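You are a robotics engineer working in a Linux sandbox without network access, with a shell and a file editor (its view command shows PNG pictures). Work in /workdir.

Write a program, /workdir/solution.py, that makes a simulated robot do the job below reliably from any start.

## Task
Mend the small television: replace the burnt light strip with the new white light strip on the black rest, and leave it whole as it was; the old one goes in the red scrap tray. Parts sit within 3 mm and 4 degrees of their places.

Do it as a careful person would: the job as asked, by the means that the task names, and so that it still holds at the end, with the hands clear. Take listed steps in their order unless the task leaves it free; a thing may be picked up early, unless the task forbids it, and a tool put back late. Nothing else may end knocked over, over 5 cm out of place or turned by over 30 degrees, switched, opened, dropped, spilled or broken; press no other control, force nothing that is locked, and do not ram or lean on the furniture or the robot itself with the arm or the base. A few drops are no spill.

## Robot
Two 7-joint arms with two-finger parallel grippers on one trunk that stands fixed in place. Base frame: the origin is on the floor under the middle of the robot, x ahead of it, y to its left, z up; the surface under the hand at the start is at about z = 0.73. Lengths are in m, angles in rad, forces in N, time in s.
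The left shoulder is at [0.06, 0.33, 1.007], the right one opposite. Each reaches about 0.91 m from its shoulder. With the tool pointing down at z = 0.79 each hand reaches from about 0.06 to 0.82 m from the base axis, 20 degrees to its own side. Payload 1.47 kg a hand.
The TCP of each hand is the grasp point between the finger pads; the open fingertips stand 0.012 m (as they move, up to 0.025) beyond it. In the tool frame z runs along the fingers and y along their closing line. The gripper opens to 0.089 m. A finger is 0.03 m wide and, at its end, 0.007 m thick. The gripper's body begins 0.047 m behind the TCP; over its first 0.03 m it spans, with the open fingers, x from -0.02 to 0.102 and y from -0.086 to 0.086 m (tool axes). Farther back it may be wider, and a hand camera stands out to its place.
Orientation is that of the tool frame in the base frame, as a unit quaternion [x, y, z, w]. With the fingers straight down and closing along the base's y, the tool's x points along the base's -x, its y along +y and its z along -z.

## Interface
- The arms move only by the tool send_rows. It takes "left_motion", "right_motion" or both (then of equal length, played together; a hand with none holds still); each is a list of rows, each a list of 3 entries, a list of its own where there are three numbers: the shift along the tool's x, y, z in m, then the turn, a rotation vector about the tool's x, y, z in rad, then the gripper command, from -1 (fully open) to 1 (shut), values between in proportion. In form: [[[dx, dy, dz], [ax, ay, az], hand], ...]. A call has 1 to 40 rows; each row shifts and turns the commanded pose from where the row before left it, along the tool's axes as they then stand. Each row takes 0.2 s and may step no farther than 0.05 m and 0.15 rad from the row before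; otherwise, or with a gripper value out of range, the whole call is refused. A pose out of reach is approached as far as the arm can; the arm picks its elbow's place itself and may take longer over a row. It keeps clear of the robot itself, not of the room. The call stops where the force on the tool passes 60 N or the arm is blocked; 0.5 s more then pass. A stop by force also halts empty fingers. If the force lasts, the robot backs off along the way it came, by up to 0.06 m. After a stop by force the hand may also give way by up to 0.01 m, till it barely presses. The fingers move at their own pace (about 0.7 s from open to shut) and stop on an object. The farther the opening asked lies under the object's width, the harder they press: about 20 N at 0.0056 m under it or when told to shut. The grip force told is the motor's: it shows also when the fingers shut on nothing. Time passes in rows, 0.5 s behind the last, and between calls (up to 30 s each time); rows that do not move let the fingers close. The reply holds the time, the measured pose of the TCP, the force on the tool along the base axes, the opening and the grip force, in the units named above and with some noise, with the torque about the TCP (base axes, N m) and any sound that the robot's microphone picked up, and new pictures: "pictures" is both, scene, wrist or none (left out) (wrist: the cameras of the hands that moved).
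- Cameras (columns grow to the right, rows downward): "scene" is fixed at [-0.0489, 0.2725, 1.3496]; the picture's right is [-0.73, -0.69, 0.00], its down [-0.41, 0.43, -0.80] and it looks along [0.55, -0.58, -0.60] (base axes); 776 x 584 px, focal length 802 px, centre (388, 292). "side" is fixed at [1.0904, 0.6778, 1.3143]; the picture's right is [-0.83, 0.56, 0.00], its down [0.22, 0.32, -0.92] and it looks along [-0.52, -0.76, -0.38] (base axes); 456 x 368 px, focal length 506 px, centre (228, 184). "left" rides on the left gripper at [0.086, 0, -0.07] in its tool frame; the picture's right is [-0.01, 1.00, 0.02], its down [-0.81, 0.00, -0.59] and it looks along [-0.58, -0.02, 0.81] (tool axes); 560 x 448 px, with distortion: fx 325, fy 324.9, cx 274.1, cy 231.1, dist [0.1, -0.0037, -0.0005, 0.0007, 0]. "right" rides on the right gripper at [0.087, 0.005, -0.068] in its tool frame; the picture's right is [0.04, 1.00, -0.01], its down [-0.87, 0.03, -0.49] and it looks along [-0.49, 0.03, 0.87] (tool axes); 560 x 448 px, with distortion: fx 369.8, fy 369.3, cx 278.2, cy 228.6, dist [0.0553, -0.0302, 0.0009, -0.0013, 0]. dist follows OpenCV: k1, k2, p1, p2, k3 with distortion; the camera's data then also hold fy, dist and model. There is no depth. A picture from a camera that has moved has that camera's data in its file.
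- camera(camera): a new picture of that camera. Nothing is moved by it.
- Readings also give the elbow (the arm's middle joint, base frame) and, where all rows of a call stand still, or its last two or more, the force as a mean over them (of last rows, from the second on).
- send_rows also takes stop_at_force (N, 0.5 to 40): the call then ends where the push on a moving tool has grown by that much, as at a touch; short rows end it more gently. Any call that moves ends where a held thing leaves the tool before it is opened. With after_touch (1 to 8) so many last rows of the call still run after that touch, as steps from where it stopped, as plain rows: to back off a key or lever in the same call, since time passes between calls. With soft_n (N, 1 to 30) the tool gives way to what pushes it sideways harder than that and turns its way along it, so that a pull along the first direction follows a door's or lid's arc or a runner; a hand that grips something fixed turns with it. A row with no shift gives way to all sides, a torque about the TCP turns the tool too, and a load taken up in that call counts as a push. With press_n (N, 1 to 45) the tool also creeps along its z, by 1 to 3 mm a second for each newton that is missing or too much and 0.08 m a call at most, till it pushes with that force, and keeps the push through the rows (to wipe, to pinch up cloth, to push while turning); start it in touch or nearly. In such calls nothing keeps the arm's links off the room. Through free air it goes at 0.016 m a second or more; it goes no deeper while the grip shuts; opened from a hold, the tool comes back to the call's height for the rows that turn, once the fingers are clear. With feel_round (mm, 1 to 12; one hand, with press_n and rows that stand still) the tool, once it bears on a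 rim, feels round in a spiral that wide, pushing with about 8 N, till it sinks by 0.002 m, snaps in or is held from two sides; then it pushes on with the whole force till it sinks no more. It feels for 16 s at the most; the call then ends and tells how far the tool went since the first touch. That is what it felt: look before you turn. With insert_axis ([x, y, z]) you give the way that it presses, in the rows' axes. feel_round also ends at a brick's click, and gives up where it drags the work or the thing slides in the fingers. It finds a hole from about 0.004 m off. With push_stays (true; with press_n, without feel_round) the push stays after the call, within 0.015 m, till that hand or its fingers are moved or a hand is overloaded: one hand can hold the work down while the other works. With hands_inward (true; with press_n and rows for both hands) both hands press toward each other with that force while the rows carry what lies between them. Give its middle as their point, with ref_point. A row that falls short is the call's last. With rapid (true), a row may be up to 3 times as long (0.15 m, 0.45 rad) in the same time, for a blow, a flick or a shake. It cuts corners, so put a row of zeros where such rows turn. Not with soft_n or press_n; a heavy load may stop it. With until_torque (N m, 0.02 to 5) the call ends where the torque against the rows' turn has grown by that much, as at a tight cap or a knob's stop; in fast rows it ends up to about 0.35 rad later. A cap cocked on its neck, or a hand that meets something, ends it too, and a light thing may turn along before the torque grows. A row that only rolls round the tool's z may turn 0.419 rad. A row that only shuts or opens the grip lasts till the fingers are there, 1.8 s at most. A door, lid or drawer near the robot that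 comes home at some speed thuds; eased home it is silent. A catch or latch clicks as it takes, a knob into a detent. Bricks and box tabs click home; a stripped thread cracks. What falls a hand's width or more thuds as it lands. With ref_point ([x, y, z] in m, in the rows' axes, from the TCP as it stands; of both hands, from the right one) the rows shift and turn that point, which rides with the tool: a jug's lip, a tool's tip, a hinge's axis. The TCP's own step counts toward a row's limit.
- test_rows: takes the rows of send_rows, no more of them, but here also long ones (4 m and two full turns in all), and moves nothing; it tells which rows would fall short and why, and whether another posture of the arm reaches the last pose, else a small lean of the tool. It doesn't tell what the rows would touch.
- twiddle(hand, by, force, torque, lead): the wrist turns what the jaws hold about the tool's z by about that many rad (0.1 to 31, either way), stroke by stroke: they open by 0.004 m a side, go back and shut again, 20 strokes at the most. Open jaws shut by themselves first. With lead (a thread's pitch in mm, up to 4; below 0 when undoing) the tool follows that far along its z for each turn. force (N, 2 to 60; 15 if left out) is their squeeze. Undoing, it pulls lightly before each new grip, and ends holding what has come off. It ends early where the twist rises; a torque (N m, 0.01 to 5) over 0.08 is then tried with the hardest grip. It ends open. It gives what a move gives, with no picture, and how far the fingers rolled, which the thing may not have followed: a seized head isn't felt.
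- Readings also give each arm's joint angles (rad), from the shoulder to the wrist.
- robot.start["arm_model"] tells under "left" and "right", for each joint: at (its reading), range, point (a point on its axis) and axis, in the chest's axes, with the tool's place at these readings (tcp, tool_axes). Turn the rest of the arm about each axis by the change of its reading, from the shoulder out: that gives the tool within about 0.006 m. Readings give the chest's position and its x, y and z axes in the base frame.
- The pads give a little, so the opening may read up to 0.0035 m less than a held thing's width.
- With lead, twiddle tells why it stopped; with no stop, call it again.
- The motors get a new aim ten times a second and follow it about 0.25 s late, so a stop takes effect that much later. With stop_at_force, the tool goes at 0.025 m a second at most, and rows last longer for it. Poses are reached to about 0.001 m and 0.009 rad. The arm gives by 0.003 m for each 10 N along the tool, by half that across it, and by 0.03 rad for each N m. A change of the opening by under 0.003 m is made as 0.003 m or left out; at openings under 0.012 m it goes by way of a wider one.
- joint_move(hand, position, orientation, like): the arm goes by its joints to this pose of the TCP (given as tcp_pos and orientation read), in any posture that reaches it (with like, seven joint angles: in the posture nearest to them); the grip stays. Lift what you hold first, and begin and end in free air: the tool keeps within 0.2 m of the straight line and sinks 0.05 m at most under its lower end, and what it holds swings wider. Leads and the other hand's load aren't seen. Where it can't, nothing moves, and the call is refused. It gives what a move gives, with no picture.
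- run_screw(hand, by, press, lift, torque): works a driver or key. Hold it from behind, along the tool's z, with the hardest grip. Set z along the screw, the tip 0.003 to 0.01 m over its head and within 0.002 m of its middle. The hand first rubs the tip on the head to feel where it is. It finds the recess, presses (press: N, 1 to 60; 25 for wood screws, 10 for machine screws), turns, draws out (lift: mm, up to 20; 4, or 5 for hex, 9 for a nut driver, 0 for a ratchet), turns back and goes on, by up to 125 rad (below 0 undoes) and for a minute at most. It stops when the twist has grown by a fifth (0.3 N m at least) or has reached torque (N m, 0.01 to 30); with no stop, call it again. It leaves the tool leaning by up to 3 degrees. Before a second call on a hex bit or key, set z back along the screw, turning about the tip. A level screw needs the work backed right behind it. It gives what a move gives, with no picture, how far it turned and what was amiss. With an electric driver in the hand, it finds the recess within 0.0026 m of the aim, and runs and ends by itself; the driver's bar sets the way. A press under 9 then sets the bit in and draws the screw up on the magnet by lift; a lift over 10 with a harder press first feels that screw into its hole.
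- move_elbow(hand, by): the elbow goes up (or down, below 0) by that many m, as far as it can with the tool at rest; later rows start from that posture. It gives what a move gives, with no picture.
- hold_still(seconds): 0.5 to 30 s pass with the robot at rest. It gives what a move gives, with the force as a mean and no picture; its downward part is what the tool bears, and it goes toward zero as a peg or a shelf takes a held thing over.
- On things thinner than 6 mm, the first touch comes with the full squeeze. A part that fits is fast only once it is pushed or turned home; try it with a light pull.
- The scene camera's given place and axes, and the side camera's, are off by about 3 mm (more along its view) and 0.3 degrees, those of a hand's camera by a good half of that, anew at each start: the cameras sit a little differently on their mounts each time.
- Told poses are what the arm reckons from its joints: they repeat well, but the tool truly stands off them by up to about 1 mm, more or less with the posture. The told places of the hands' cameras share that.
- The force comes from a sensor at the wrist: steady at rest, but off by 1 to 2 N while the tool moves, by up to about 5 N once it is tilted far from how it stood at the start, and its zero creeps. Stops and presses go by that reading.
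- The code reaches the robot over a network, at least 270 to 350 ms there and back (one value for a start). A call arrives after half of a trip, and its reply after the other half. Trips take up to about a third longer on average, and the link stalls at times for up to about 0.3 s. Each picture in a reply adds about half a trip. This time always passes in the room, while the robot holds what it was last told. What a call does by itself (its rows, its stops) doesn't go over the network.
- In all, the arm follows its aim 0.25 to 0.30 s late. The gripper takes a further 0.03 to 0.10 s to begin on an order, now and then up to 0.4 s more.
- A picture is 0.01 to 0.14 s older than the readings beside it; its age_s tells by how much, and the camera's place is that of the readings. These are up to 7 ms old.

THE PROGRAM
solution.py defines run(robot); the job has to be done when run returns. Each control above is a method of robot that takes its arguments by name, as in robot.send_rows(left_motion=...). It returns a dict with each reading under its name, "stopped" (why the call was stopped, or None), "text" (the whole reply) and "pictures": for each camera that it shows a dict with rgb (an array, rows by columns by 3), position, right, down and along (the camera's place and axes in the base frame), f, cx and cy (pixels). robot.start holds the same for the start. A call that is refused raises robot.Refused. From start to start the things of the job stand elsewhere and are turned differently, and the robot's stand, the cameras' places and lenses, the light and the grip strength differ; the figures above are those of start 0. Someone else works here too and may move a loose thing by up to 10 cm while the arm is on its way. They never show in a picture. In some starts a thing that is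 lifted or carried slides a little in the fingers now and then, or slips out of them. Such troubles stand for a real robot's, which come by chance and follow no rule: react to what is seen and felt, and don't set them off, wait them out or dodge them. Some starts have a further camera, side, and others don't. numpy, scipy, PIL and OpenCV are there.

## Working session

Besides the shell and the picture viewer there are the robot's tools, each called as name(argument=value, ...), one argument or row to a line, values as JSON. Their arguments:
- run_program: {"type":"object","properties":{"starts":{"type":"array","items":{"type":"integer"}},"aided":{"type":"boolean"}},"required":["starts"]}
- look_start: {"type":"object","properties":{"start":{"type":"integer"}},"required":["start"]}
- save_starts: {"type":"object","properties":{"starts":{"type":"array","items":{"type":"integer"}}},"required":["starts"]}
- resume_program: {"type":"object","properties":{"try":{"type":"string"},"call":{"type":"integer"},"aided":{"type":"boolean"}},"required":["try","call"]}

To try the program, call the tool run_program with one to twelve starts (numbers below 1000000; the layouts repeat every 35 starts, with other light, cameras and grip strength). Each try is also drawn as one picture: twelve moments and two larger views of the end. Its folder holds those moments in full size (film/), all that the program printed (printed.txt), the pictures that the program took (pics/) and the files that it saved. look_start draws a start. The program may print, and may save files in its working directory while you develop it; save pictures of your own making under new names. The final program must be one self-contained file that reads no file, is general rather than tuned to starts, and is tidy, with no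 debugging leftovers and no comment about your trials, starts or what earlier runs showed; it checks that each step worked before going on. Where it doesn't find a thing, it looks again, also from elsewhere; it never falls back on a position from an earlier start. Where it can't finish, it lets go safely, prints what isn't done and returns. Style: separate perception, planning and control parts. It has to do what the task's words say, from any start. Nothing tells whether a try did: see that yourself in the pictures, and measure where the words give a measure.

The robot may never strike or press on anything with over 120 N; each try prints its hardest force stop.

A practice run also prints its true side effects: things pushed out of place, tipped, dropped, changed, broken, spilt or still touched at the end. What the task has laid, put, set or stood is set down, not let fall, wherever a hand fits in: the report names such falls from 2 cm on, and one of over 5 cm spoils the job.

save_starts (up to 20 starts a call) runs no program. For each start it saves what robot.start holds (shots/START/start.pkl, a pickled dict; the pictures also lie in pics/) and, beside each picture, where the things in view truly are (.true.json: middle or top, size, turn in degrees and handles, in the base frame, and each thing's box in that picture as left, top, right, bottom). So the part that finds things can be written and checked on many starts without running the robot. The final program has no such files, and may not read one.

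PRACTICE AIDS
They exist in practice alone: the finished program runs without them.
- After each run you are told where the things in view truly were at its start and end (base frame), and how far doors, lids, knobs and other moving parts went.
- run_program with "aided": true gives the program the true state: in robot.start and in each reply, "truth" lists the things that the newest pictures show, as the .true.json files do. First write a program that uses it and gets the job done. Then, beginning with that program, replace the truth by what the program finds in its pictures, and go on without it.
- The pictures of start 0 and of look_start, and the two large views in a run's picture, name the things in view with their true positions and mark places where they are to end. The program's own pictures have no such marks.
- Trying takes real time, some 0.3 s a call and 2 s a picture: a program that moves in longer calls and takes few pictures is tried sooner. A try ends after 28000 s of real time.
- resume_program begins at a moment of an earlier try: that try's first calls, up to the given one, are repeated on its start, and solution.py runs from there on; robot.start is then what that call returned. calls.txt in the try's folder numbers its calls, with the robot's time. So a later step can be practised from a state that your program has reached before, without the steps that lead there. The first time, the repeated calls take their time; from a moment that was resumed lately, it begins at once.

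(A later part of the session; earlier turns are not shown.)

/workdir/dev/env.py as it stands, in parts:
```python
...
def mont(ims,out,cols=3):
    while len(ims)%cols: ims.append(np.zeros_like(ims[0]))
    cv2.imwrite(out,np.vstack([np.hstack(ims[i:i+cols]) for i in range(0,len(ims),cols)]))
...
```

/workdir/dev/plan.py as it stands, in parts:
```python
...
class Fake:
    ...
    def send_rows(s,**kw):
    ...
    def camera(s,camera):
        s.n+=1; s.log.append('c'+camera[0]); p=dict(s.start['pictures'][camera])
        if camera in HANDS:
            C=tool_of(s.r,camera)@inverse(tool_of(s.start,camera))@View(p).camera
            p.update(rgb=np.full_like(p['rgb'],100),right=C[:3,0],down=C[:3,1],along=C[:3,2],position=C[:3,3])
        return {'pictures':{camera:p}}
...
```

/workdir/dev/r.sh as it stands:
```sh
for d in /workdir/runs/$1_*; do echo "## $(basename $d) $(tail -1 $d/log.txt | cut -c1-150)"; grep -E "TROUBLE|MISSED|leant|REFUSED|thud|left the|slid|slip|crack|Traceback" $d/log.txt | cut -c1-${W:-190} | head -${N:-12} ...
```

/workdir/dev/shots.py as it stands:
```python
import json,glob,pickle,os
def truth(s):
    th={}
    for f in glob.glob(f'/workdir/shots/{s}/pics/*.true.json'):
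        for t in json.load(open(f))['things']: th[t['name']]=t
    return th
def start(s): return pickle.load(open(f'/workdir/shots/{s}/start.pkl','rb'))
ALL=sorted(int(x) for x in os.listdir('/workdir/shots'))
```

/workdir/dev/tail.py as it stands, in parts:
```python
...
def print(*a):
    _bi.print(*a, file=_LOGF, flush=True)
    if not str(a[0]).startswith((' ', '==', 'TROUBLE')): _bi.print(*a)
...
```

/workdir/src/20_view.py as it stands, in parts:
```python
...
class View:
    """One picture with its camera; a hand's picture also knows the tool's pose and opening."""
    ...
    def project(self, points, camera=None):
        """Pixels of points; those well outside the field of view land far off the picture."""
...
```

```bash
cd /workdir && N=10 sh dev/r.sh 037
```

```text
## 037_start10 END call 221 t444 cpu 31
scr 40.0, scr 0.9, dif 0.8, pos -0.0, pos -1.3, bur -0.1, new -1.3, pos 3.7, pos 4.4, dif 0.7, scr 0.5, 
## 037_start11 END call 41 t139 cpu 64
     MISSED screen [ 0.625  -0.0999  0.79  ] [-90.6   0.    0. ] size 1.0767 n65 0.20 moved [-0.6 -0.4 -0. ] 
TROUBLE take off the screen -> the right hand can't make way
TROUBLE take off the screen -> the right hand can't make way
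TROUBLE take off the screen -> the right hand can't make way
TROUBLE take off the screen -> the right hand can't make way
TROUBLE take off the screen -> the right hand can't make way
scr 35.1, 
## 037_start12 END call 89 t195 cpu 36
     MISSED screen [0.68   0.0581 0.79  ] [-84.8  -0.   -0. ] size 1.0029 n82 0.45 moved [1.9 0.  0. ] 
TROUBLE take off the screen -> the screen was stopped on its way
     MISSED screen [0.6862 0.4397 0.7833] [ 6.4  0.9 -0.3] size 1.0677 n29 0.21 moved [-6.9 -1.4 -0.5] ERR [-17.5   1.6   1.8] 0.4
     MISSED screen [0.7064 0.4164 0.7841] [7.8 0.  0. ] size 1.0677 n55 1.00 moved [ 0.9 -0.7  0.4] ERR [  2.4 -21.5   2.6] 1.8
TROUBLE take off the screen -> the screen was stopped on its way
     MISSED screen [0.6942 0.4424 0.7811] [ 5.5  0.2 -4.1] size 1.0677 n80 0.56 moved [-0.2  2.1 -1.2] ERR [-1.6 13.3 -0.4] 0.5
TROUBLE take off the screen -> the screen was stopped on its way
     MISSED screen [0.6847 0.4356 0.7807] [ 7.1 -0.6 -0.2] size 1.0677 n30 0.20 moved [-9.8 -2.9 -2. ] ERR [-19.4   0.5  -0.7] 1.1
TROUBLE take off the screen -> something lies where the screen is to go
     MISSED screen [0.6925 0.4414 0.7827] [ 5.1  0.4 -0.5] size 1.0677 n68 0.53 moved [ 0.7  2.  -0.9] ERR [-0.4  3.3  1.3] 0.1
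scr 32.3, scr 30.1, scr 27.1, scr 27.5, scr 31.3, scr 31.3, scr 30.0, 
## 037_start13 END call 240 t482 cpu 47
     MISSED new strip [0.3513 0.1762 0.7428] [ 7.4 -2.5 -3.7] size 1.0296 n298 0.49 moved [-8.9 64.9 -4.4] ERR [-1.6 18.4 -1.3] 0.4
     MISSED scrap tray [ 0.4626 -0.1387  0.7558] [ 0.3 -0.   0. ] size 1.0503 n33 1.00 moved [1.2 0.  0. ] ERR [-0.4  0.3 -1.5] 0.3
     MISSED scrap tray [ 0.4625 -0.1347  0.7558] [ 0.3 -0.   0. ] size 1.0504 n34 1.00 moved [2.3 0.1 0. ] ERR [-0.5  4.3 -1.5] 0.3
     MISSED scrap tray [ 0.4625 -0.1388  0.7558] [0.3 0.  0. ] size 1.0325 n114 1.00 moved [-1.1 -1.5 -0. ] ERR [-0.5  0.2 -1.5] 0.3
     MISSED scrap tray [ 0.4625 -0.1388  0.7558] [0.3 0.  0. ] size 1.0325 n114 1.00 moved [ 0.  -0.4  0. ] ERR [-0.5  0.2 -1.5] 0.3
scr 33.0, scr 2.4, dif 1.1, pos 1.5, pos 0.7, bur 0.9, new -0.0, pos 4.9, pos 5.1, dif 0.0, scr 0.6, 
## 037_start14 END call 208 t410 cpu 25
     MISSED screen [ 0.6867 -0.3405  0.79  ] [82.2 -0.  -0. ] size 0.9569 n64 0.23 moved [ 1.1 -1.1  0. ] 
     MISSED screen [ 0.6014 -0.0478  0.79  ] [-20.2  -0.    0. ] size 0.8727 n47 0.00 moved [-0.6  0.2 -0. ] 
scr 29.7, scr -0.9, dif -0.9, pos 0.2, pos 0.5, bur -0.5, new -0.3, pos 4.7, pos 5.1, dif -0.1, scr -3.4, 
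## 037_start15 END call 257 t533 cpu 38
     MISSED new strip [0.554  0.0318 0.7463] [37.6  0.9  0. ] size 0.9673 n348 0.59 moved [-0.5  0.   1.9] ERR [ 25.9 -34.3   2. ] -0.4
     MISSED case [0.6993 0.1454 0.7669] [32.2  0.  -0. ] size 0.9673 n89 0.65 moved [ 0.5 -0.2  0. ] ERR [ 0.3 -0.6 -0.5] 0.2
     MISSED new strip [0.5337 0.0804 0.7612] [37.7 -2.1  0.1] size 0.9673 n42 0.25 moved [ 1.1 -2.6 -2. ] ERR [ 5.8 14.5 17. ] -0.3
     MISSED diffuser [0.697  0.1439 0.7937] [33.4  0.1 -0.1] size 0.9673 n0 0.00 moved [0. 0. 0.] ERR [ 1.  -0.1  0.5] 0.4
     MISSED diffuser [0.6853 0.1379 0.7772] [34.5 -0.2  1. ] size 0.9673 n19 0.72 moved [-11.   23.6 -16.5] ERR [-10.8  -6.  -16. ] 1.5
TROUBLE put back the diffuser -> the diffuser doesn't show where it should be
     MISSED diffuser [0.6969 0.1433 0.7934] [33.3 -0.   0.1] size 0.9673 n0 0.00 moved [0. 0. 0.] ERR [ 1.9 -1.7  0.2] 0.3
     MISSED diffuser [0.6765 0.1199 0.7486] [-52.6   0.1   1.1] size 0.9673 n21 0.50 moved [-19.7   6.2 -44.9] ERR [-18.3 -25.  -44.7] -85.6
TROUBLE put back the diffuser -> the diffuser doesn't show where it should be
     MISSED diffuser [0.6969 0.1436 0.7948] [33.4  0.1 -0.3] size 0.9673 n0 0.00 moved [0. 0. 0.] ERR [ 1.9 -2.4 -1.5] 0.4
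scr 36.7, scr 0.0, dif -0.1, pos 0.5, pos 0.6, bur -0.3, new 0.7, pos 2.1, pos 4.0, dif 0.3, dif -0.1, dif 0.4, dif 0.6, dif -0.2, 
## 037_start16 END call 229 t482 cpu 36
     MISSED scrap tray [ 0.3729 -0.3369  0.7459] [-12.6   0.    0. ] size 1.0187 n29 1.00 moved [ 1.1 -0.2  0. ] ERR [ 0.9  0.1 -0.2] -0.6
     MISSED scrap tray [ 0.3693 -0.3528  0.7459] [-12.6  -0.    0. ] size 1.0186 n30 1.00 moved [-0.2  0.   0. ] ERR [ -2.7 -15.8  -0.2] -0.6
scr 37.9, scr 0.3, dif -0.1, pos 0.1, pos 0.1, bur 0.1, new -0.0, pos 5.2, pos 5.2, dif 1.3, scr 0.8, 
## 037_start17 END call 218 t446 cpu 28
     MISSED screen [ 0.7329 -0.1601  0.79  ] [82.1 -0.  -0. ] size 0.9129 n82 0.46 moved [6.  2.9 0. ] 
scr 30.8, scr -0.2, dif -0.4, pos 0.5, pos -0.2, bur -0.1, new -0.3, pos 4.6, pos 5.2, dif -1.0, scr -0.2, 
## 037_start5 END call 204 t415 cpu 34
     MISSED screen [ 0.5813 -0.064   0.79  ] [-12.9   0.   -0. ] size 0.9229 n51 0.54 moved [-0.6  4.   0. ] 
scr 31.9, scr 0.7, dif 0.9, pos 0.4, pos 0.8, bur 1.7, new 0.1, pos 4.2, pos 3.4, dif -0.2, scr 1.1, 
## 037_start6 END call 243 t539 cpu 52
     MISSED scrap tray [ 0.3236 -0.2783  0.7454] [-10.7   0.   -0. ] size 1.0327 n151 0.58 moved [-0.4 -7.5 -0. ] ERR [0.6 1.7 1. ] 0.3
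     MISSED scrap tray [ 0.3134 -0.2866  0.7454] [-10.8   0.   -0. ] size 1.0664 n27 0.21 moved [3.6 0.8 0. ] ERR [-9.6 -6.6  1. ] 0.2
scr 32.6, scr -0.8, dif -1.2, pos 0.3, pos 0.8, bur 0.4, new 0.3, pos 6.8, pos 6.7, pos 6.5, pos 6.5, pos 5.3, pos 5.4, dif 0.0, scr 1.3, 
## 037_start8 END call 250 t486 cpu 33
TROUBLE put back the screen -> the screen doesn't lie in its seat
     MISSED screen [0.5803 0.1241 0.7932] [17.3 -0.   0. ] size 0.9336 n164 0.36 moved [-0.9 -0.8  0.4] ERR [-3.8 10.1  0.7] 0.3
     MISSED screen [0.5835 0.117  0.7935] [17.3  0.1  0.1] size 0.9336 n142 1.00 moved [-0.4 -0.1  2.7] ERR [-0.5  3.1  1. ] 0.3
     MISSED screen [0.5854 0.1108 0.7935] [17.3  0.1  0.1] size 0.9336 n144 1.00 moved [-1.4 -0.4  2.7] ERR [ 1.4 -3.1  1. ] 0.3
     MISSED screen [0.5842 0.1147 0.7936] [17.3  0.2  0.1] size 0.9336 n143 1.00 moved [1.2 0.4 0.6] ERR [0.3 0.7 1.1] 0.3
scr 29.2, scr 0.0, dif -0.5, pos 1.3, pos 0.8, bur -0.2, new 0.5, pos 4.1, pos 5.3, dif 0.3, scr 2.5, 
## 037_start9 END call 207 t416 cpu 28
     MISSED screen [ 0.3809 -0.0515  0.79  ] [6.8 0.  0. ] size 0.9879 n93 0.47 moved [-2.2 -4.6 -0. ] 
scr 35.0, scr 1.4, dif 0.5, pos -0.6, pos -0.5, bur 0.8, new 0.2, pos 4.9, pos 4.4, dif -0.4, scr 0.6, 
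```

View /workdir/runs/037_start12/film.png

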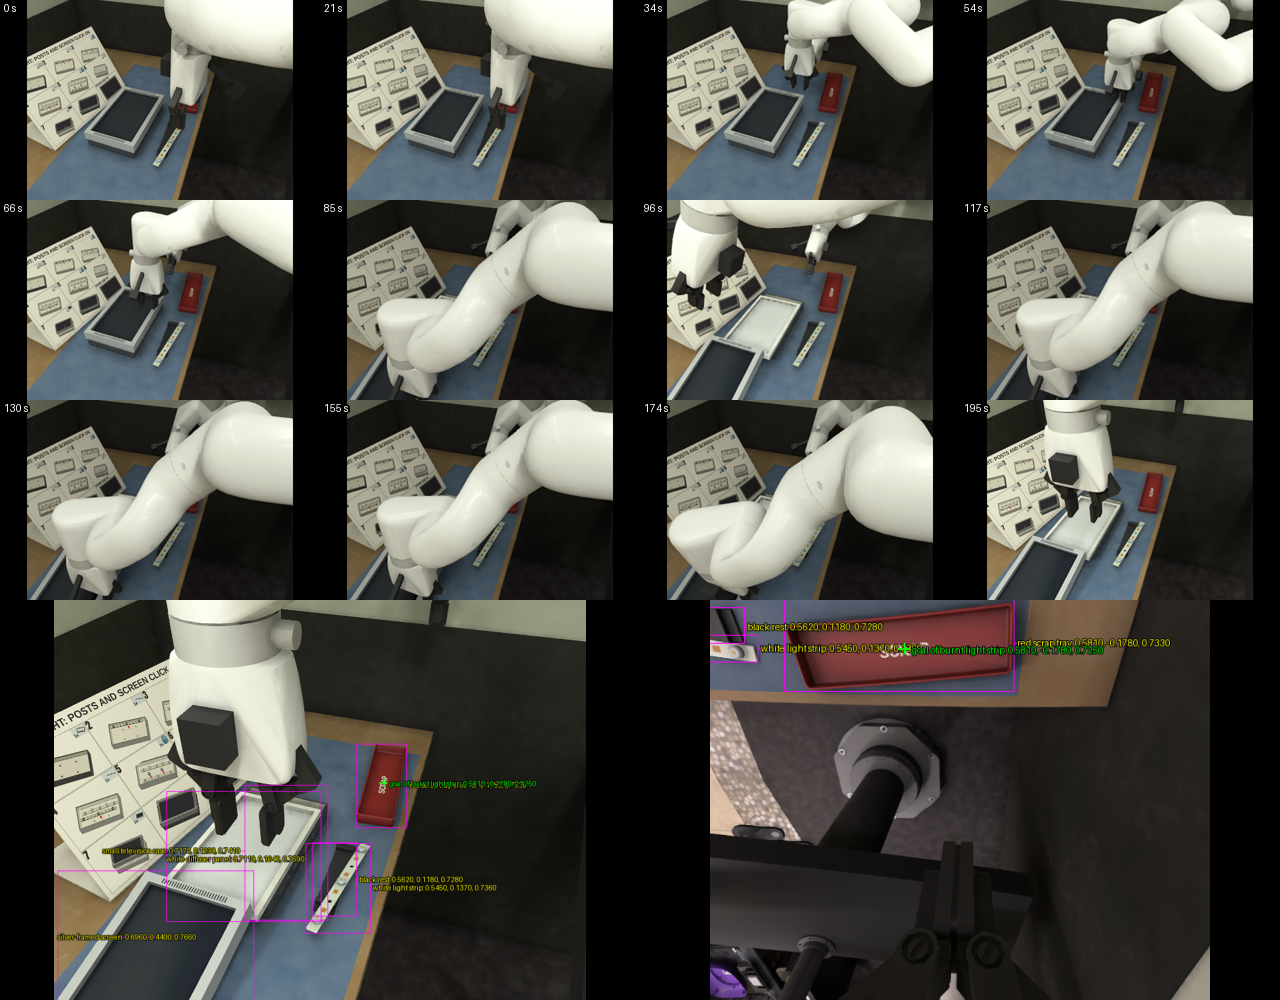

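```bash
cd /workdir && cut -c1-220 runs/037_start12/log.txt | sed -n 1,75p
```

```text
== step 0 find the television: call 0 t0 cpu 0
     saw screen [0.721  0.1242 0.79  ] [5.2 0.  0. ] size 1.0581 n212 0.91 moved [ 0.4 -1.3  0. ] 
     MISSED screen [0.68   0.0581 0.79  ] [-84.8  -0.   -0. ] size 1.0029 n82 0.45 moved [1.9 0.  0. ] 
     saw screen [0.7196 0.1203 0.79  ] [ 5.6 -0.  -0. ] size 1.0592 n187 0.85 moved [-1.  -0.3 -0. ] 
     saw screen [0.7247 0.1204 0.79  ] [ 5.5 -0.  -0. ] size 1.0676 n210 1.00 moved [-0.8 -0.1 -0. ] 
  1 joint r t8 p[0.7395, -0.0319, 0.9082] F[-0.3, 0.2, 0.0] w0.0888 q3=0.07 q7=-1.85 
  2 look right
  3 send_ r6 t12 p[0.6124, -0.0319, 1.0351] F[-0.3, -0.1, -0.3] w0.0888 q3=0.06 q7=-1.85 
  4 look right
     saw screen [0.7219 0.117  0.79  ] [ 5.5 -0.  -0. ] size 1.0515 n193 0.97 moved [ 1.6 -3.6 -0. ] ERR [-0.1 -3.   3.3] 0.5
     saw screen [0.7206 0.118  0.79  ] [ 5.5 -0.   0. ] size 1.0566 n154 0.93 moved [-0.9 -4.  -0. ] ERR [-1.4 -2.   3.9] 0.5
     saw screen [0.7216 0.1194 0.7864] [ 5.5 -0.  -0. ] size 1.0677 n353 0.96 moved [ 0.  -0.1  0.2] ERR [-0.4 -0.6 -0.1] 0.5
  5 look scene
== step 1 find the new strip and the scrap tray: call 5 t12 cpu 7
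     saw new strip [0.5449 0.1362 0.7343] [0.5 0.  3.7] size 1.0677 n632 0.98 moved [ 0.1 -0.2 -1.1] ERR [-0.1 -1.   1.3] 0.5
     saw scrap tray [ 0.5834 -0.1778  0.7447] [12.8 -0.   0. ] size 1.0681 n135 0.76 moved [ 5.5 -1.   0. ] ERR [ 2.4  0.2 -0. ] -0.2
== step 2 take off the screen: call 5 t12 cpu 10
  6 send_ r2 t21 p[0.6127, -0.0325, 1.0352] F[-0.36, 0.01, -0.11] w0.0000 q3=0.06 q7=-1.85 
  7 send_ r13 t26 p[0.6755, -0.1459, 0.841] F[-0.3, 0.0, -0.1] w0.0000 q3=-0.14 q7=-0.59 
  8 send_ l2 t28 p[0.4554, 0.2785, 1.0149] F[0.17, -0.2, 0.03] w0.0367 q3=-1.07 q7=-2.44 
  9 joint l t34 p[0.6508, 0.003, 0.8657] F[0.4, 0.0, -0.2] w0.0367 q3=-0.01 q7=2.16 
  10 look left
     saw screen [0.7211 0.1207 0.7876] [ 5.4 -0.3 -0. ] size 1.0677 n97 1.00 moved [-0.5  1.3  1.2] ERR [-1.   0.7  1.1] 0.4
  11 send_ l2 t36 p[0.65, 0.0042, 0.8228] F[0.3, -0.1, -0.2] w0.0367 q3=-0.02 q7=2.16 
  12 send_ l16 t40 p[0.6503, 0.0041, 0.8014] F[-0.2, 0.0, 0.8] w0.0367 q3=-0.02 q7=2.16 ['touch']
  13 send_ l1 t42 p[0.6503, 0.0041, 0.8024] F[0.2, 0.0, 0.0] w0.0367 q3=-0.02 q7=2.16 
  14 send_ l2 t43 p[0.6498, 0.0049, 0.8026] F[0.45, -0.18, 0.0] w0.0149 q3=-0.02 q7=2.16 
  15 send_ r1 t44 p[0.6757, -0.145, 0.8392] F[-0.4, -0.3, -0.4] w0.0000 q3=-0.14 q7=-0.58 
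  16 send_ r7 t46 p[0.6667, -0.0541, 0.7594] F[-0.4, 0.1, 0.1] w0.0000 q3=-0.06 q7=-0.60 
  17 send_ r14 t49 p[0.6662, -0.0486, 0.7592] F[-0.1, -1.0, 0.0] w0.0000 q3=-0.05 q7=-0.59 ['touch']
  18 send_ l7 t51 p[0.6509, 0.005, 0.809] F[-0.04, 3.34, -1.24] w0.0149 q3=0.00 q7=2.14 ['heard: pop']
          r p[0.6654, -0.0473, 0.7593] F[-0.29, -0.18, -0.27] w0.0000
  19 send_ l8 t54 p[0.6497, 0.005, 0.8087] F[0.5, 0.32, -1.64] w0.0143 q3=-0.01 q7=2.15 
          r p[0.6661, -0.054, 0.7592] F[-0.21, 0.02, 0.02] w0.0000
  20 send_ r7 t56 p[0.6754, -0.1449, 0.8391] F[-0.3, 0.0, 0.2] w0.0000 q3=-0.10 q7=-0.57 
  21 send_ l30 t59 p[0.6502, 0.0044, 0.8028] F[0.3, 0.1, 1.2] w0.0143 q3=-0.02 q7=2.16 ['touch']
     short screen 32.3
  22 send_ l2 t60 p[0.6501, 0.0044, 0.8024] F[-0.19, -0.21, 1.21] w0.0373 q3=-0.02 q7=2.16 
  23 send_ l3 t62 p[0.6498, 0.0051, 0.8613] F[0.3, 0.1, -0.5] w0.0373 q3=-0.02 q7=2.16 
  24 send_ l4 t66 p[0.6394, 0.1138, 0.8634] F[0.2, 0.0, -0.2] w0.0373 q3=-0.05 q7=2.00 
  25 look left
     saw screen [0.7213 0.121  0.7879] [ 5.5 -0.8  0.1] size 1.0677 n112 1.00 moved [0.2 0.3 2.6] ERR [-1.   1.   0.4] 0.5
  26 send_ l2 t68 p[0.6403, 0.113, 0.8239] F[0.1, -0.1, 0.1] w0.0373 q3=-0.05 q7=2.00 
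  27 send_ l16 t72 p[0.6397, 0.1129, 0.8026] F[0.2, 0.0, 0.6] w0.0373 q3=-0.05 q7=1.99 ['touch']
  28 send_ l1 t73 p[0.6395, 0.113, 0.8035] F[0.3, 0.2, -0.1] w0.0373 q3=-0.05 q7=1.99 
  29 send_ l2 t75 p[0.6395, 0.113, 0.8036] F[0.16, 0.09, 0.11] w0.0149 q3=-0.05 q7=1.99 
  30 send_ l7 t77 p[0.6399, 0.113, 0.8062] F[0.93, -0.16, -1.63] w0.0143 q3=-0.05 q7=1.99 
  31 send_ l7 t79 p[0.6396, 0.1134, 0.8091] F[1.04, 0.08, -2.01] w0.0149 q3=-0.05 q7=1.99 
  32 send_ l17 t83 p[0.6113, 0.433, 0.7985] F[0.4, -0.1, 8.4] w0.0149 q3=-0.18 q7=1.40 
TROUBLE take off the screen -> the screen was stopped on its way
Couldn't take off the screen: the screen was stopped on its way.
  33 send_ l24 t85 p[0.6114, 0.4351, 0.7997] F[0.0, 1.3, 1.8] w0.0149 q3=-0.18 q7=1.39 ['touch']
     short screen 30.1
  34 send_ l2 t86 p[0.6119, 0.4325, 0.7985] F[-0.48, 0.31, 2.58] w0.0373 q3=-0.18 q7=1.40 
  35 send_ l3 t88 p[0.6104, 0.4328, 0.8583] F[0.3, -0.1, 0.0] w0.0373 q3=-0.20 q7=1.42 
== step 2 take off the screen: call 35 t88 cpu 17
  36 look left
     MISSED screen [0.6862 0.4397 0.7833] [ 6.4  0.9 -0.3] size 1.0677 n29 0.21 moved [-6.9 -1.4 -0.5] ERR [-17.5   1.6   1.8] 0.4
     MISSED screen [0.7064 0.4164 0.7841] [7.8 0.  0. ] size 1.0677 n55 1.00 moved [ 0.9 -0.7  0.4] ERR [  2.4 -21.5   2.6] 1.8
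  37 send_ l15 t96 p[0.6444, 0.4186, 1.0955] F[0.0, -0.8, 0.7] w0.0373 q3=-0.05 q7=-0.21 
  38 look left
     saw screen [0.7023 0.4427 0.7819] [  6.2   0.  -11.8] size 1.0677 n184 0.99 moved [-2.  13.  -1.8] ERR [-1.4  1.5  0.8] 0.2
  39 send_ l3 t99 p[0.6517, 0.42, 1.0198] F[-0.2, -0.9, 1.1] w0.0373 q3=-0.05 q7=-0.22 
  40 look left
     saw screen [0.7026 0.4423 0.7813] [  6.2  -0.  -11.9] size 1.0677 n215 0.99 moved [-1.6 17.  -0.6] ERR [-1.1  1.1  0.2] 0.2
  41 send_ l15 t105 p[0.6206, 0.437, 0.8584] F[0.4, -0.3, 0.3] w0.0373 q3=-0.21 q7=1.21 
  42 look left
     saw screen [0.7018 0.4514 0.7798] [  6.2  -0.5 -11.4] size 1.0677 n97 0.73 moved [-0.8  9.1 -1.5] ERR [-2.  10.3 -1.4] 0.2
  43 send_ l2 t106 p[0.6196, 0.4464, 0.815] F[0.4, -0.3, 0.1] w0.0373 q3=-0.20 q7=1.17 
  44 send_ l17 t111 p[0.6195, 0.4464, 0.7941] F[0.2, -0.1, 0.8] w0.0373 q3=-0.19 q7=1.15 ['touch']
  45 send_ l1 t112 p[0.6195, 0.4465, 0.7952] F[0.3, -0.3, 0.1] w0.0373 q3=-0.19 q7=1.16 
  46 send_ l2 t114 p[0.6194, 0.4465, 0.7953] F[0.16, -0.37, 0.17] w0.0149 q3=-0.19 q7=1.15 
  47 send_ l6 t116 p[0.6125, 0.4327, 0.7979] F[-0.1, 0.1, 7.8] w0.0143 q3=-0.27 q7=1.33 
TROUBLE take off the screen -> the screen was stopped on its way
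Couldn't take off the screen: the screen was stopped on its way.
```

```bash
cd /workdir && cat dev/env.py dev/sub.py dev/plan.py dev/all.sh; ls runs/037_start12 runs/037_start12/pics | head -80
```

```text
import glob as _g,sys,pickle,time
for _f in sorted(_g.glob('/workdir/src/[1-9]*.py')): exec(compile(open(_f).read(),_f,'exec'))
sys.path.insert(0,'/workdir/dev')
import shots
np.set_printoptions(suppress=True,precision=4,linewidth=170)
def tool_of(d,h): return pose_of(Rotation.from_quat(d[h+'_orientation']).as_matrix(),d[h+'_tcp_pos'])
_M={}
def mount(s,h):
    if (s,h) not in _M:
        d=shots.start(s); _M[s,h]=measure_mount_error([d['pictures'][h]],[tool_of(d,h)])[0]
    return _M[s,h]
def oldview(f,h='right',s=0):
    d=pickle.load(open('/workdir/runs/'+f+'.pkl','rb'))
    return View(d['pic'],tool_of(d['read'],h),d['read'][h+'_gripper_width'],mount(s,h))
def draw(v,part,pose,name,k=2):
    im=cv2.resize(v.rgb.astype(np.uint8)[:,:,::-1],None,fx=k,fy=k,interpolation=cv2.INTER_CUBIC)
    e=part.edges(apply(np.linalg.inv(pose),v.eye))
    for p in v.project(apply(pose,e.points)): cv2.circle(im,tuple(np.rint((p+0.5)*k-0.5).astype(int).tolist()),1,(0,0,255),-1)
    cv2.imwrite(name,im)
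def rep(tag,s): print(tag,s.pose[:3,3],np.degrees([yaw_of(s.pose),s.pose[2,0],s.pose[2,1]]).round(2),round(s.growth,4),s.support,round(s.share,2))
class _U(pickle.Unpickler):
    def persistent_load(s,k): return None if k=='robot' else globals()[k]
def _setstate(s,d): s.__dict__.update(d); s.rgb=s.rgb.astype(np.float32)
View.__setstate__=_setstate
def load(f): return _U(open(_g.glob('/workdir/runs/'+f+'*.pkl')[0],'rb')).load()
TRUE={'screen':'silver-framed screen','diffuser':'white diffuser panel','case':'small television case','burnt strip':'burnt light strip','new strip':'white light strip','post':'blue support post','scrap tray':'red scrap tray'}
def part_in(d,name,k=0): return [p for p in d['parts'] if p.name==name][k]
def true_pose(d,part):
    ts=[t for t in d['truth'] if t['name']==TRUE[part.name]]
    if not ts: return None
    t=min(ts,key=lambda t:np.linalg.norm(part.pose[:3,3]-t['centre']))
    return facing(level((*t['centre'][:2],t['centre'][2]-(part.top+part.bottom)/2),np.radians(t['yaw']+90)),part.pose)
def mont(ims,out,cols=3):
    while len(ims)%cols: ims.append(np.zeros_like(ims[0]))
    cv2.imwrite(out,np.vstack([np.hstack(ims[i:i+cols]) for i in range(0,len(ims),cols)]))
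def pic(v,part=None,pose=None,k=1):
    im=cv2.resize(v.rgb.astype(np.uint8)[:,:,::-1],None,fx=k,fy=k,interpolation=cv2.INTER_CUBIC)
    if part is not None and pose is not None:
        e=part.edges(apply(np.linalg.inv(pose),v.eye))
        for p in v.project(apply(pose,e.points)): cv2.circle(im,tuple(np.rint((p+0.5)*k-0.5).astype(int).tolist()),1,(0,255,0),-1)
    return im
def sub(f,a,b):
    f='/workdir/'+f
    s=open(f).read(); assert s.count(a)==1,(f,a,s.count(a)); open(f,'w').write(s.replace(a,b))

G='src/10_geometry.py'; V='src/20_view.py'; T='src/30_parts.py'; F='src/35_finding.py'; P='src/40_planning.py'; C='src/50_control.py'; S='src/60_skills.py'; J='src/70_job.py'
def cut(f,a,b,new):
    s=open('/workdir/'+f).read(); i=s.index(a); j=s.index(b,i) if b else len(s); open('/workdir/'+f,'w').write(s[:i]+new+s[j:])
exec(open('/workdir/dev/env.py').read())
import os
class Fake:
    """kinematic robot, perfect perception"""
    class Refused(Exception): pass
    def __init__(s,n):
        s.start=shots.start(n); s.r=dict(s.start); s.arms={h:Arm(s.start,h) for h in HANDS}; s.t=0; s.n=0; s.log=[]; s.step=0
    def set(s,h,T,w=None):
        s.r[h+'_tcp_pos']=T[:3,3].tolist(); s.r[h+'_orientation']=Rotation.from_matrix(T[:3,:3]).as_quat().tolist()
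        q=s.arms[h].posture(T)
        if q is not None: s.r[h+'_joint angles']=q.tolist()
        elif s.n>4: s.log.append('unreach%d'%s.step)
        if q is not None and s.R.planner.wall and np.max(s.arms[h].skeleton(q)[:,:2]@s.R.planner.wall[0])>s.R.planner.wall[1]+0.003: s.log.append('WALL')
        if w is not None: s.r[h+'_gripper_width']=w
        g=gap_between(*[s.arms[k].balls(np.array(s.r[k+'_joint angles']),s.r[k+'_gripper_width']) for k in HANDS])
        if g<(-0.02 if s.r['left_gripper_width']==s.r['right_gripper_width']==0.0128 else 0): s.log.append('gap%d %.3f'%(s.step,g))
        s.n+=1
        return {**s.r,'stopped':None,'heard':'pop snap'}
    def send_rows(s,**kw):
        for h in HANDS:
            if h+'_motion' not in kw: continue
            T=tool_of(s.r,h)
            for d,a,g in kw[h+'_motion'][:-3 if 'stop_at_force' in kw and len(kw[h+'_motion'])>3 else None]:
                assert np.linalg.norm(d)<=0.05 and np.linalg.norm(a)<=0.15; T=T@shift(*d)@turn(a); s.t+=0.2
            s.t+=0.9
            rep=s.set(h,T,(1-g)/2*FULL_OPENING if g<1 else 0.0128)
        if 'stop_at_force' in kw and s.step==13: rep['stopped']='touch'
        return rep
    def joint_move(s,hand,position,orientation,like):
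        s.t+=3; s.log.append('j'+hand[0]); return s.set(hand,pose_of(Rotation.from_quat(orientation).as_matrix(),position))
    def camera(s,camera):
        s.n+=1; s.log.append('c'+camera[0]); p=dict(s.start['pictures'][camera])
        if camera in HANDS:
            C=tool_of(s.r,camera)@inverse(tool_of(s.start,camera))@View(p).camera
            p.update(rgb=np.full_like(p['rgb'],100),right=C[:3,0],down=C[:3,1],along=C[:3,2],position=C[:3,3])
        return {'pictures':{camera:p}}
def trial(n,side,jit=0,verbose=False):
    global spot_screen,measure_screen
    rng=np.random.default_rng(n*7+side+1+int(jit*1000))
    th=shots.truth(n); t=th['silver-framed screen']; S=t['size'][0]/0.2654
    P=level((*t['centre'][:2],t['foot_top_z'][1]),np.radians(t['yaw']+90))
    spot_screen=measure_screen=lambda *a:Sighting(P,S,100,1,True)
    f=Fake(n); R=Repair(f)
    def scan(part,*a,**k):
        t=th['red scrap tray' if isinstance(part,Tray) else 'white light strip']
        return facing(level((*t['centre'][:2],t['centre'][2]-(part.top+part.bottom)/2),np.radians(t['yaw']+90)),P)
    R.scan=scan; R.track=lambda *a,**k:True
    Strip.shade=lambda s,v,pose,c: float(side*(inverse(R.bench.case.pose)@pose)[0,3]>0)
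    hover=R.hover
    def hover2(part,*a):
        c=hover(part,*a); hand,grip=c[:2]
        f.log.append('[%s %d/%d]'%(hand[0].upper(),np.degrees(yaw_of(grip)).round(),np.degrees(np.arcsin(grip[2,0])).round())); return c
    R.hover=hover2
    vo=R.choose_view
    def vo2(points,*a,**k):
        h,T=vo(points,*a,**k); d=(T@R.hands.mounts[h])[:3,3]-points.mean(0)
        if a: f.log.append('W%.2f/%d'%(np.linalg.norm(d),np.degrees(np.arccos(unit(d)[2]))))
        return h,T
    R.choose_view=vo2; f.R=R
    out=[]; t0=time.process_time()
    import io,contextlib
    for name,step in R.steps():
        try:
            with contextlib.redirect_stdout(io.StringIO()): step()
        except Trouble as e: f.log.append('TROUBLE %s: %s'%(name,e)); break
        if name=='take off the screen':
            q=inverse(R.bench.case.pose)@R.bench.screen.pose; f.log.append('park(%.2f %.2f %d)'%(*q[:2,3],np.degrees(yaw_of(q))))
        f.log.append('|'); f.step+=1
    print(n,side,'n%d t%d cpu%d'%(f.n,f.t,time.process_time()-t0),' '.join(x for x in f.log if verbose or x[0] not in 'c|j'),flush=True)
    return R
if __name__=='__main__':
    for n in ([int(x) for x in sys.argv[1:]] or range(35)): trial(n,int(os.environ.get('SIDE',1)))
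cd /workdir; export OMP_NUM_THREADS=1
python dev/plan.py $(seq 0 17) > /tmp/p0.txt 2>&1 & python dev/plan.py $(seq 18 34) > /tmp/p1.txt 2>&1; wait; cat /tmp/p0.txt /tmp/p1.txt > /tmp/p.txt
runs/037_start12:
calls.txt
film
film.png
log.txt
pics
printed.txt
solution.py
state1_5.pkl
state2_35.pkl
state2_5.pkl
state2_50.pkl
state2_59.pkl
state2_69.pkl
v002.pkl
v004.pkl
v005.pkl
v010.pkl
v025.pkl
v036.pkl
v038.pkl
v040.pkl
v042.pkl
v051.pkl
v060.pkl
v070.pkl
v073.pkl
v075.pkl
v078.pkl

runs/037_start12/pics:
000_left.json
000_left.png
000_right.json
000_right.png
000_scene.json
000_scene.png
000_side.json
000_side.png
003_right.json
003_right.png
005_right.json
005_right.png
006_scene.json
006_scene.png
014_left.json
014_left.png
034_left.json
034_left.png
048_left.json
048_left.png
051_left.json
051_left.png
054_left.json
054_left.png
057_left.json
057_left.png
068_left.json
068_left.png
080_left.json
080_left.png
092_left.json
092_left.png
096_left.json
096_left.png
098_left.json
098_left.png
101_left.json
101_left.png
```

```bash
cd /workdir && for d in runs/037_*; do echo "## $d"; awk '/== step 11/{f=1} /== step 13/{f=0} f' $d/log.txt | grep -E "saw (screen|diff)" | awk '{printf "%s ", substr($2,1,3); for(i=3;i<=NF;i++){ if($i=="size") {printf "%s %s %s | ", $(i-3),$(i-2),$(i-1)} } } END{print ""}' | cut -c1-330; done; grep -n "grip_force\|grip force" runs/037_start12/calls.txt | head -3; head -40 runs/037_start12/calls.txt | cut -c1-200
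```

```text
## runs/037_start10
dif [-3.4 -0.6 0.3] | dif [-4.1 -0.3 -0.7] | dif [-3.5 -0.2 0.1] | dif -0.3 0. ] | dif [-3.5 0.1 -0.3] | dif [-3.5 0.1 -0.3] | scr [-3.3 -0.5 0.3] | scr [-3.9 0.5 -0.3] | scr [-3.4 -0. 0.2] | scr 0. 0. ] | scr [-3.4 -0.1 -0.2] | 
## runs/037_start11

## runs/037_start12

## runs/037_start13
dif -0.6 0. ] | dif [10.1 0.1 0.6] | dif [10.1 0.1 -0.2] | dif [10.1 0.1 -0.1] | dif 9.8 -0. 0.1] | dif [9.8 0. 0.1] | scr [10.2 -0.7 0.1] | scr [10.1 -0.9 0.1] | scr -0.2 -0. ] | scr -0.2 -0. ] | scr [10. -0. 0.1] | 
## runs/037_start14
dif [-7.6 -0.5 0.5] | dif [-7.3 0.5 -0.2] | dif [-7.8 0.1 -0.1] | dif -0.1 -0. ] | dif [-7.6 0. -0.1] | dif 0.1 -0. ] | scr [-7.8 -0.5 0.5] | scr [-7. 2.3 1.7] | scr [-7.5 0.7 0.3] | scr [-7.4 0.4 0.1] | scr [-7.9 -0. -0.1] | 
## runs/037_start15
dif [32.6 -0.6 -0.3] | dif [32.7 -1. 0.1] | dif [32.7 -1.1 0.2] | dif [33.1 -1.2 0.5] | dif [33.1 -1.2 0.4] | dif [33.5 -1.3 0.6] | dif [33.5 -1.3 0.5] | dif [33.5 -1.3 0.6] | dif [33.5 -1.4 0.5] | dif [33.9 -1.5 0.7] | 
## runs/037_start16
dif -0.4 -0. ] | dif [-19. 0. -0.4] | dif [-18.5 -0.2 0.3] | dif [-18.6 -0.3 -0.1] | dif [-18.9 -0.2 -0.2] | dif [-18.9 -0.2 -0.3] | scr -0.4 0. ] | scr [-19.1 -0. -0.3] | scr [-18.8 0. 0.1] | scr [-18.8 0.1 0.1] | scr [-18.8 -0.2 -0.2] | 
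## runs/037_start17
dif [-7.3 -0.3 0.1] | dif [-8.5 0.1 0.4] | dif [-8.5 0.1 -0.1] | dif [-8.5 0.2 -0.1] | dif [-8.6 -0.1 0.2] | dif [-8.6 0. 0.3] | scr [-7.8 -0.5 0.2] | scr [-8.6 0.5 0.2] | scr [-8.6 -0. 0.1] | scr [-8.6 0.2 0.1] | scr [-8.7 -0. 0.2] | 
## runs/037_start5
dif [-12.8 -1.7 -0.1] | dif [-13.2 1.2 0.1] | dif [-12.7 -0.1 0.2] | dif [-13.2 -0.3 0.2] | dif [-13. 0. -0.2] | dif [-13. 0. -0.2] | scr [-12.8 -1.1 -0.2] | scr [-13.1 1.2 -0.2] | scr [-13.1 -0.2 -0.2] | scr [-13.1 -0.3 0.2] | scr [-13. -0. -0.2] | 
## runs/037_start6
dif 1.6 -0.2 0.1] | dif [0.9 0.6 0.1] | dif -0.2 -0. ] | dif -0.3 -0. ] | dif 0.2 -0. ] | dif 0.1 0. ] | scr 1.6 -0.3 0.2] | scr 0.4 -0. ] | scr 0.1 -0. ] | scr -0.1 -0. ] | scr 0.1 0. ] | 
## runs/037_start8
dif [17.7 -0.2 0.1] | dif [17. 0.1 -0.1] | dif [17. 0.1 -0.1] | dif [17. 0.2 -0.1] | dif [17.1 0. 0.2] | dif [17. -0. 0.1] | scr [17.4 -0.5 0.1] | scr [17.1 -0.1 -0.2] | scr [17.1 -0. -0.2] | scr [16.9 0.3 -0.9] | scr [17.2 0.2 -0.1] | scr 0.1 0. ] | 
## runs/037_start9
dif [18. -0.4 0.2] | dif [17.6 0.5 -0.5] | dif [18. 0.2 -0.1] | dif [18. 0.1 -0.2] | dif 0.2 -0. ] | dif [17.8 0.1 0.1] | scr -0.7 -0. ] | scr [17.8 0.1 -0.1] | scr [17.8 0.2 -0.1] | scr [17.8 -0.1 0.3] | scr 0. -0. ] | 
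1 8.2 s joint_move
2 8.5 s camera
3 11.6 s send_rows
4 11.9 s camera
5 13.0 s camera
6 21.2 s send_rows
7 25.5 s send_rows
8 28.2 s send_rows
9 34.4 s joint_move
10 34.7 s camera
11 36.2 s send_rows
12 40.4 s send_rows
13 41.5 s send_rows
14 42.9 s send_rows
15 44.2 s send_rows
16 46.4 s send_rows
17 49.1 s send_rows
18 51.4 s send_rows
19 53.9 s send_rows
20 56.1 s send_rows
21 58.6 s send_rows
22 60.0 s send_rows
23 61.5 s send_rows
24 66.1 s send_rows
25 66.4 s camera
26 67.8 s send_rows
27 71.9 s send_rows
28 73.0 s send_rows
29 74.6 s send_rows
30 76.9 s send_rows
31 79.1 s send_rows
32 83.4 s send_rows
33 84.8 s send_rows
34 86.3 s send_rows
35 87.7 s send_rows
36 91.2 s camera
37 96.0 s send_rows
38 96.3 s camera
39 98.8 s send_rows
40 99.1 s camera
```

```bash
cd /workdir && cut -c1-220 runs/037_start12/log.txt | sed -n 75,135p; ls runs/037_start12/film
```

```text
Couldn't take off the screen: the screen was stopped on its way.
  48 send_ l22 t117 p[0.6123, 0.4331, 0.7981] F[-0.3, 0.2, 0.9] w0.0149 q3=-0.27 q7=1.33 ['touch']
     short screen 27.1
  49 send_ l2 t118 p[0.6127, 0.4328, 0.7976] F[0.07, -0.15, 0.25] w0.0373 q3=-0.27 q7=1.33 
  50 send_ l3 t120 p[0.6123, 0.4327, 0.8579] F[0.2, -0.5, -0.1] w0.0373 q3=-0.30 q7=1.36 
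== step 2 take off the screen: call 50 t120 cpu 23
  51 look left
     MISSED screen [0.6942 0.4424 0.7811] [ 5.5  0.2 -4.1] size 1.0677 n80 0.56 moved [-0.2  2.1 -1.2] ERR [-1.6 13.3 -0.4] 0.5
     saw screen [0.6951 0.4346 0.7792] [ 5.7 -0.2 -2.8] size 1.0677 n71 0.60 moved [-0.5  6.7 -3. ] ERR [-0.9  5.8 -2.3] 0.7
  52 send_ l2 t125 p[0.6138, 0.4271, 0.8144] F[0.4, -0.3, 0.6] w0.0373 q3=-0.27 q7=1.32 
  53 send_ l17 t129 p[0.6135, 0.4273, 0.7981] F[0.0, 0.1, 1.2] w0.0373 q3=-0.26 q7=1.31 ['touch']
  54 send_ l1 t130 p[0.6136, 0.4271, 0.7992] F[0.4, -0.3, 0.2] w0.0373 q3=-0.26 q7=1.31 
  55 send_ l2 t132 p[0.6138, 0.4272, 0.7994] F[0.36, -0.31, 0.18] w0.0149 q3=-0.26 q7=1.31 
  56 send_ l5 t133 p[0.6126, 0.4312, 0.7986] F[-0.6, -2.2, 9.1] w0.0143 q3=-0.28 q7=1.33 
TROUBLE take off the screen -> the screen was stopped on its way
Couldn't take off the screen: the screen was stopped on its way.
  57 send_ l23 t135 p[0.613, 0.4319, 0.7987] F[-0.6, -0.4, 1.9] w0.0149 q3=-0.28 q7=1.33 ['touch']
     short screen 27.5
  58 send_ l2 t137 p[0.6129, 0.432, 0.7977] F[-0.28, -0.47, 1.29] w0.0373 q3=-0.28 q7=1.33 
  59 send_ l3 t138 p[0.6129, 0.432, 0.8579] F[-0.1, -0.4, -0.1] w0.0373 q3=-0.31 q7=1.36 
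== step 2 take off the screen: call 59 t138 cpu 27
  60 look left
     MISSED screen [0.6847 0.4356 0.7807] [ 7.1 -0.6 -0.2] size 1.0677 n30 0.20 moved [-9.8 -2.9 -2. ] ERR [-19.4   0.5  -0.7] 1.1
     saw screen [0.7032 0.4378 0.7828] [ 7.4 -0.   0.5] size 1.0677 n65 0.64 moved [-1.3 26.   0. ] ERR [-0.8  2.9  1.3] 1.4
  61 send_ l2 t143 p[0.6228, 0.427, 0.8171] F[0.3, -0.3, -0.1] w0.0373 q3=-0.30 q7=1.42 
  62 send_ l16 t147 p[0.6216, 0.4276, 0.7993] F[-0.3, -0.3, 0.8] w0.0373 q3=-0.29 q7=1.40 ['touch']
  63 send_ l1 t148 p[0.6218, 0.4276, 0.8001] F[-0.1, -0.2, 0.0] w0.0373 q3=-0.29 q7=1.40 
  64 send_ l2 t149 p[0.6218, 0.4276, 0.8001] F[0.0, -0.47, 0.0] w0.0149 q3=-0.29 q7=1.39 
  65 send_ l2 t151 p[0.6103, 0.4318, 0.8001] F[0.0, -1.1, 0.6] w0.0143 q3=-0.29 q7=1.34 
  66 send_ l25 t152 p[0.6107, 0.4321, 0.8005] F[0.3, -0.7, 0.0] w0.0143 q3=-0.29 q7=1.34 ['touch']
     short screen 31.3
TROUBLE take off the screen -> something lies where the screen is to go
Couldn't take off the screen: something lies where the screen is to go.
  67 send_ l25 t154 p[0.6111, 0.4318, 0.8006] F[0.3, -0.6, 0.1] w0.0143 q3=-0.29 q7=1.35 ['touch']
     short screen 31.3
  68 send_ l2 t155 p[0.6099, 0.4327, 0.8006] F[0.26, -0.45, 0.06] w0.0373 q3=-0.29 q7=1.34 
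  69 send_ l3 t156 p[0.61, 0.4326, 0.8602] F[0.2, -0.4, -0.3] w0.0373 q3=-0.31 q7=1.37 
== step 2 take off the screen: call 69 t156 cpu 30
  70 look left
     MISSED screen [0.6925 0.4414 0.7827] [ 5.1  0.4 -0.5] size 1.0677 n68 0.53 moved [ 0.7  2.  -0.9] ERR [-0.4  3.3  1.3] 0.1
     MISSED screen [0.6951 0.4143 0.7864] [ 5.5 -0.8 -8.6] size 1.0677 n90 0.96 moved [ 1.1 -0.2  2.7] ERR [  2.1 -26.    5.1] 0.5
  71 send_ l1 t162 p[0.6103, 0.4327, 0.8653] F[0.0, -0.3, -0.1] w0.0373 q3=-0.32 q7=1.37 
  72 joint l t165 p[0.5567, 0.4207, 0.9886] F[-0.6, -1.9, 1.4] w0.0373 q3=-0.01 q7=-0.67 
  73 look left
     saw screen [0.6922 0.4418 0.7806] [  5.6   0.1 -11.6] size 1.0677 n242 0.97 moved [-1.  17.3 -3. ] ERR [-0.5  0.7 -0.5] 0.6
  74 send_ l1 t167 p[0.5654, 0.4206, 0.9626] F[-0.4, -1.7, 1.5] w0.0373 q3=-0.07 q7=-0.79 
  75 look left
     saw screen [0.692  0.4418 0.7808] [  5.6  -0.  -11.7] size 1.0677 n258 1.00 moved [-1.4 12.5  0.2] ERR [-0.7  0.7 -0.4] 0.6
  76 joint l t172 p[0.6103, 0.4368, 0.8678] F[0.6, -0.6, 0.1] w0.0373 q3=0.01 q7=-1.87 
  77 send_ l1 t173 p[0.6097, 0.4374, 0.8573] F[0.7, -0.4, 0.3] w0.0373 q3=0.01 q7=-1.87 
  78 look left
     saw screen [0.6931 0.4401 0.7827] [  5.3  -0.3 -12.1] size 1.0677 n129 1.00 moved [ 1.1 -1.7  2. ] ERR [ 0.3 -1.2  1.6] 0.3
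  79 send_ l2 t174 p[0.6114, 0.4357, 0.8182] F[0.5, -0.4, 0.2] w0.0373 q3=0.03 q7=-1.90 
  80 send_ l17 t179 p[0.6115, 0.4362, 0.7963] F[0.1, -0.3, 0.5] w0.0373 q3=0.03 q7=-1.92 ['touch']
  81 send_ l1 t180 p[0.6113, 0.4357, 0.7977] F[0.4, -0.4, 0.1] w0.0373 q3=0.03 q7=-1.92 
  82 send_ l2 t181 p[0.6113, 0.4359, 0.7976] F[0.56, -0.42, 0.17] w0.0149 q3=0.03 q7=-1.92 
  83 send_ l6 t183 p[0.6126, 0.433, 0.7969] F[0.2, 0.2, 6.5] w0.0149 q3=-0.06 q7=-1.70 
TROUBLE take off the screen -> the screen was stopped on its way
Couldn't take off the screen: the screen was stopped on its way.
  84 send_ l22 t185 p[0.614, 0.4334, 0.8] F[-1.3, -0.8, 5.5] w0.0149 q3=-0.05 q7=-1.71 ['touch']
     short screen 30.0
00_0s.png
01_21s.png
02_34s.png
03_54s.png
04_66s.png
05_85s.png
06_96s.png
07_117s.png
08_130s.png
09_155s.png
10_174s.png
11_195s.png
```

```bash
cd /workdir && cat > solution.py <<'E'
import numpy as np
from scipy.spatial.transform import Rotation as R
def run(robot):
    Rm=R.from_quat(robot.start['left_orientation']).as_matrix()
    for i in range(8):
        d=Rm.T@np.array([0,0,0.005])
        r=robot.send_rows(left_motion=[[d.tolist(),[0,0,0],1]]+[[[0,0,0],[0,0,0],1]]*3)
        c=robot.camera(camera='side')
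        print(r['left_tcp_pos'],r.get('left_mean force'),r['left_ft_torque'],r['left_grip_force'],r.get('heard'),[(t['name'][:12],t['centre']) for t in c.get('truth',[]) if 'screen' in t['name'] or 'diff' in t['name']])
    robot.camera(camera='left'); robot.camera(camera='right'); robot.camera(camera='scene')
E
```

```text
(no output)
```

resume_program(
  try="037_start12",
  call=31,
  aided=true,
)

```text
start 12: the program ran to its end; ended at 98 s after 19 calls; force stops 0; side effects: bl screen is still touched; picture: runs/038_start12/film.png
truly, at the start (base frame, m): small television case middle [0.722, 0.12, 0.741], turned -85.0 degrees; white light strip middle [0.545, 0.137, 0.736], turned -90.0 degrees; silver-framed screen middle [0.722, 0.12, 0.771], turned -85.0 degrees; scrap top [0.581, -0.178, 0.725], turned -77.0 degrees; red scrap tray middle [0.581, -0.178, 0.733], turned -77.0 degrees; black rest middle [0.562, 0.118, 0.728], turned -81.0 degrees
truly, at the end (base frame, m): small television case middle [0.72, 0.12, 0.741], turned -85.0 degrees; white light strip middle [0.545, 0.137, 0.736], turned -90.0 degrees; white diffuser panel middle [0.72, 0.12, 0.765], turned -85.0 degrees; silver-framed screen middle [0.72, 0.12, 0.811], turned -85.0 degrees; scrap top [0.581, -0.178, 0.725], turned -77.0 degrees; black rest middle [0.562, 0.118, 0.728], turned -81.0 degrees; red scrap tray middle [0.581, -0.178, 0.733], turned -77.0 degrees; backlight leaflet middle [0.962, 0.124, 0.853], turned -92.0 degrees
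[0.6407, 0.1135, 0.8147] [3.04, -0.05, -2.88] [-0.05, 0.15, -0.07] 21.0 None [('silver-frame', [0.721, 0.12, 0.778])]
[0.6411, 0.1136, 0.8196] [3.64, -0.09, -3.31] [-0.01, 0.16, -0.07] 20.4 None [('silver-frame', [0.721, 0.12, 0.78])]
[0.6398, 0.1134, 0.8242] [1.46, 0.16, -2.27] [0.0, 0.14, -0.06] 20.5 None [('silver-frame', [0.72, 0.12, 0.785])]
[0.6401, 0.1135, 0.8287] [1.43, 0.1, -2.24] [0.0, 0.16, -0.02] 20.5 None [('silver-frame', [0.72, 0.12, 0.789])]
[0.6396, 0.113, 0.8347] [1.05, -0.03, -1.54] [0.02, 0.05, -0.04] 21.5 None [('silver-frame', [0.72, 0.12, 0.795])]
[0.6391, 0.1131, 0.839] [0.22, -0.1, -2.14] [0.0, 0.19, 0.01] 20.8 None [('white diffus', [0.72, 0.12, 0.765]), ('silver-frame', [0.72, 0.12, 0.799])]
[0.6393, 0.1134, 0.845] [-0.01, 0.05, -2.03] [0.0, 0.18, 0.0] 20.9 None [('white diffus', [0.72, 0.12, 0.765]), ('silver-frame', [0.72, 0.12, 0.805])]
[0.6393, 0.1133, 0.8502] [0.07, -0.17, -2.11] [0.03, 0.18, 0.01] 21.0 None [('white diffus', [0.72, 0.12, 0.765]), ('silver-frame', [0.72, 0.12, 0.811])]
```

```bash
cd /workdir && ls runs/038_start12/pics/*.png | tr '\n' ' '; python - <<'E'
import cv2,glob,numpy as np
fs=sorted(glob.glob('/workdir/runs/038_start12/pics/*side.png'))
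ims=[cv2.imread(f) for f in fs[-8:]]
import json
print(ims[0].shape)
exec(open('/workdir/dev/env.py').read())
v=View(shots.start(12)['pictures']['side']); c=v.project(np.array([0.72,0.12,0.79])).astype(int); print(c)
ims=[cv2.resize(i[max(0,c[1]-70):c[1]+70,max(0,c[0]-110):c[0]+110],None,fx=2,fy=2,interpolation=cv2.INTER_CUBIC) for i in ims]
mont(ims,'/tmp/m.png',3)
E
```

```text
runs/038_start12/pics/045_side.png runs/038_start12/pics/047_side.png runs/038_start12/pics/050_side.png runs/038_start12/pics/052_side.png runs/038_start12/pics/054_side.png runs/038_start12/pics/057_side.png runs/038_start12/pics/059_side.png runs/038_start12/pics/061_side.png runs/038_start12/pics/062_left.png runs/038_start12/pics/064_right.png runs/038_start12/pics/065_scene.png (368, 456, 3)
[175 158]
```

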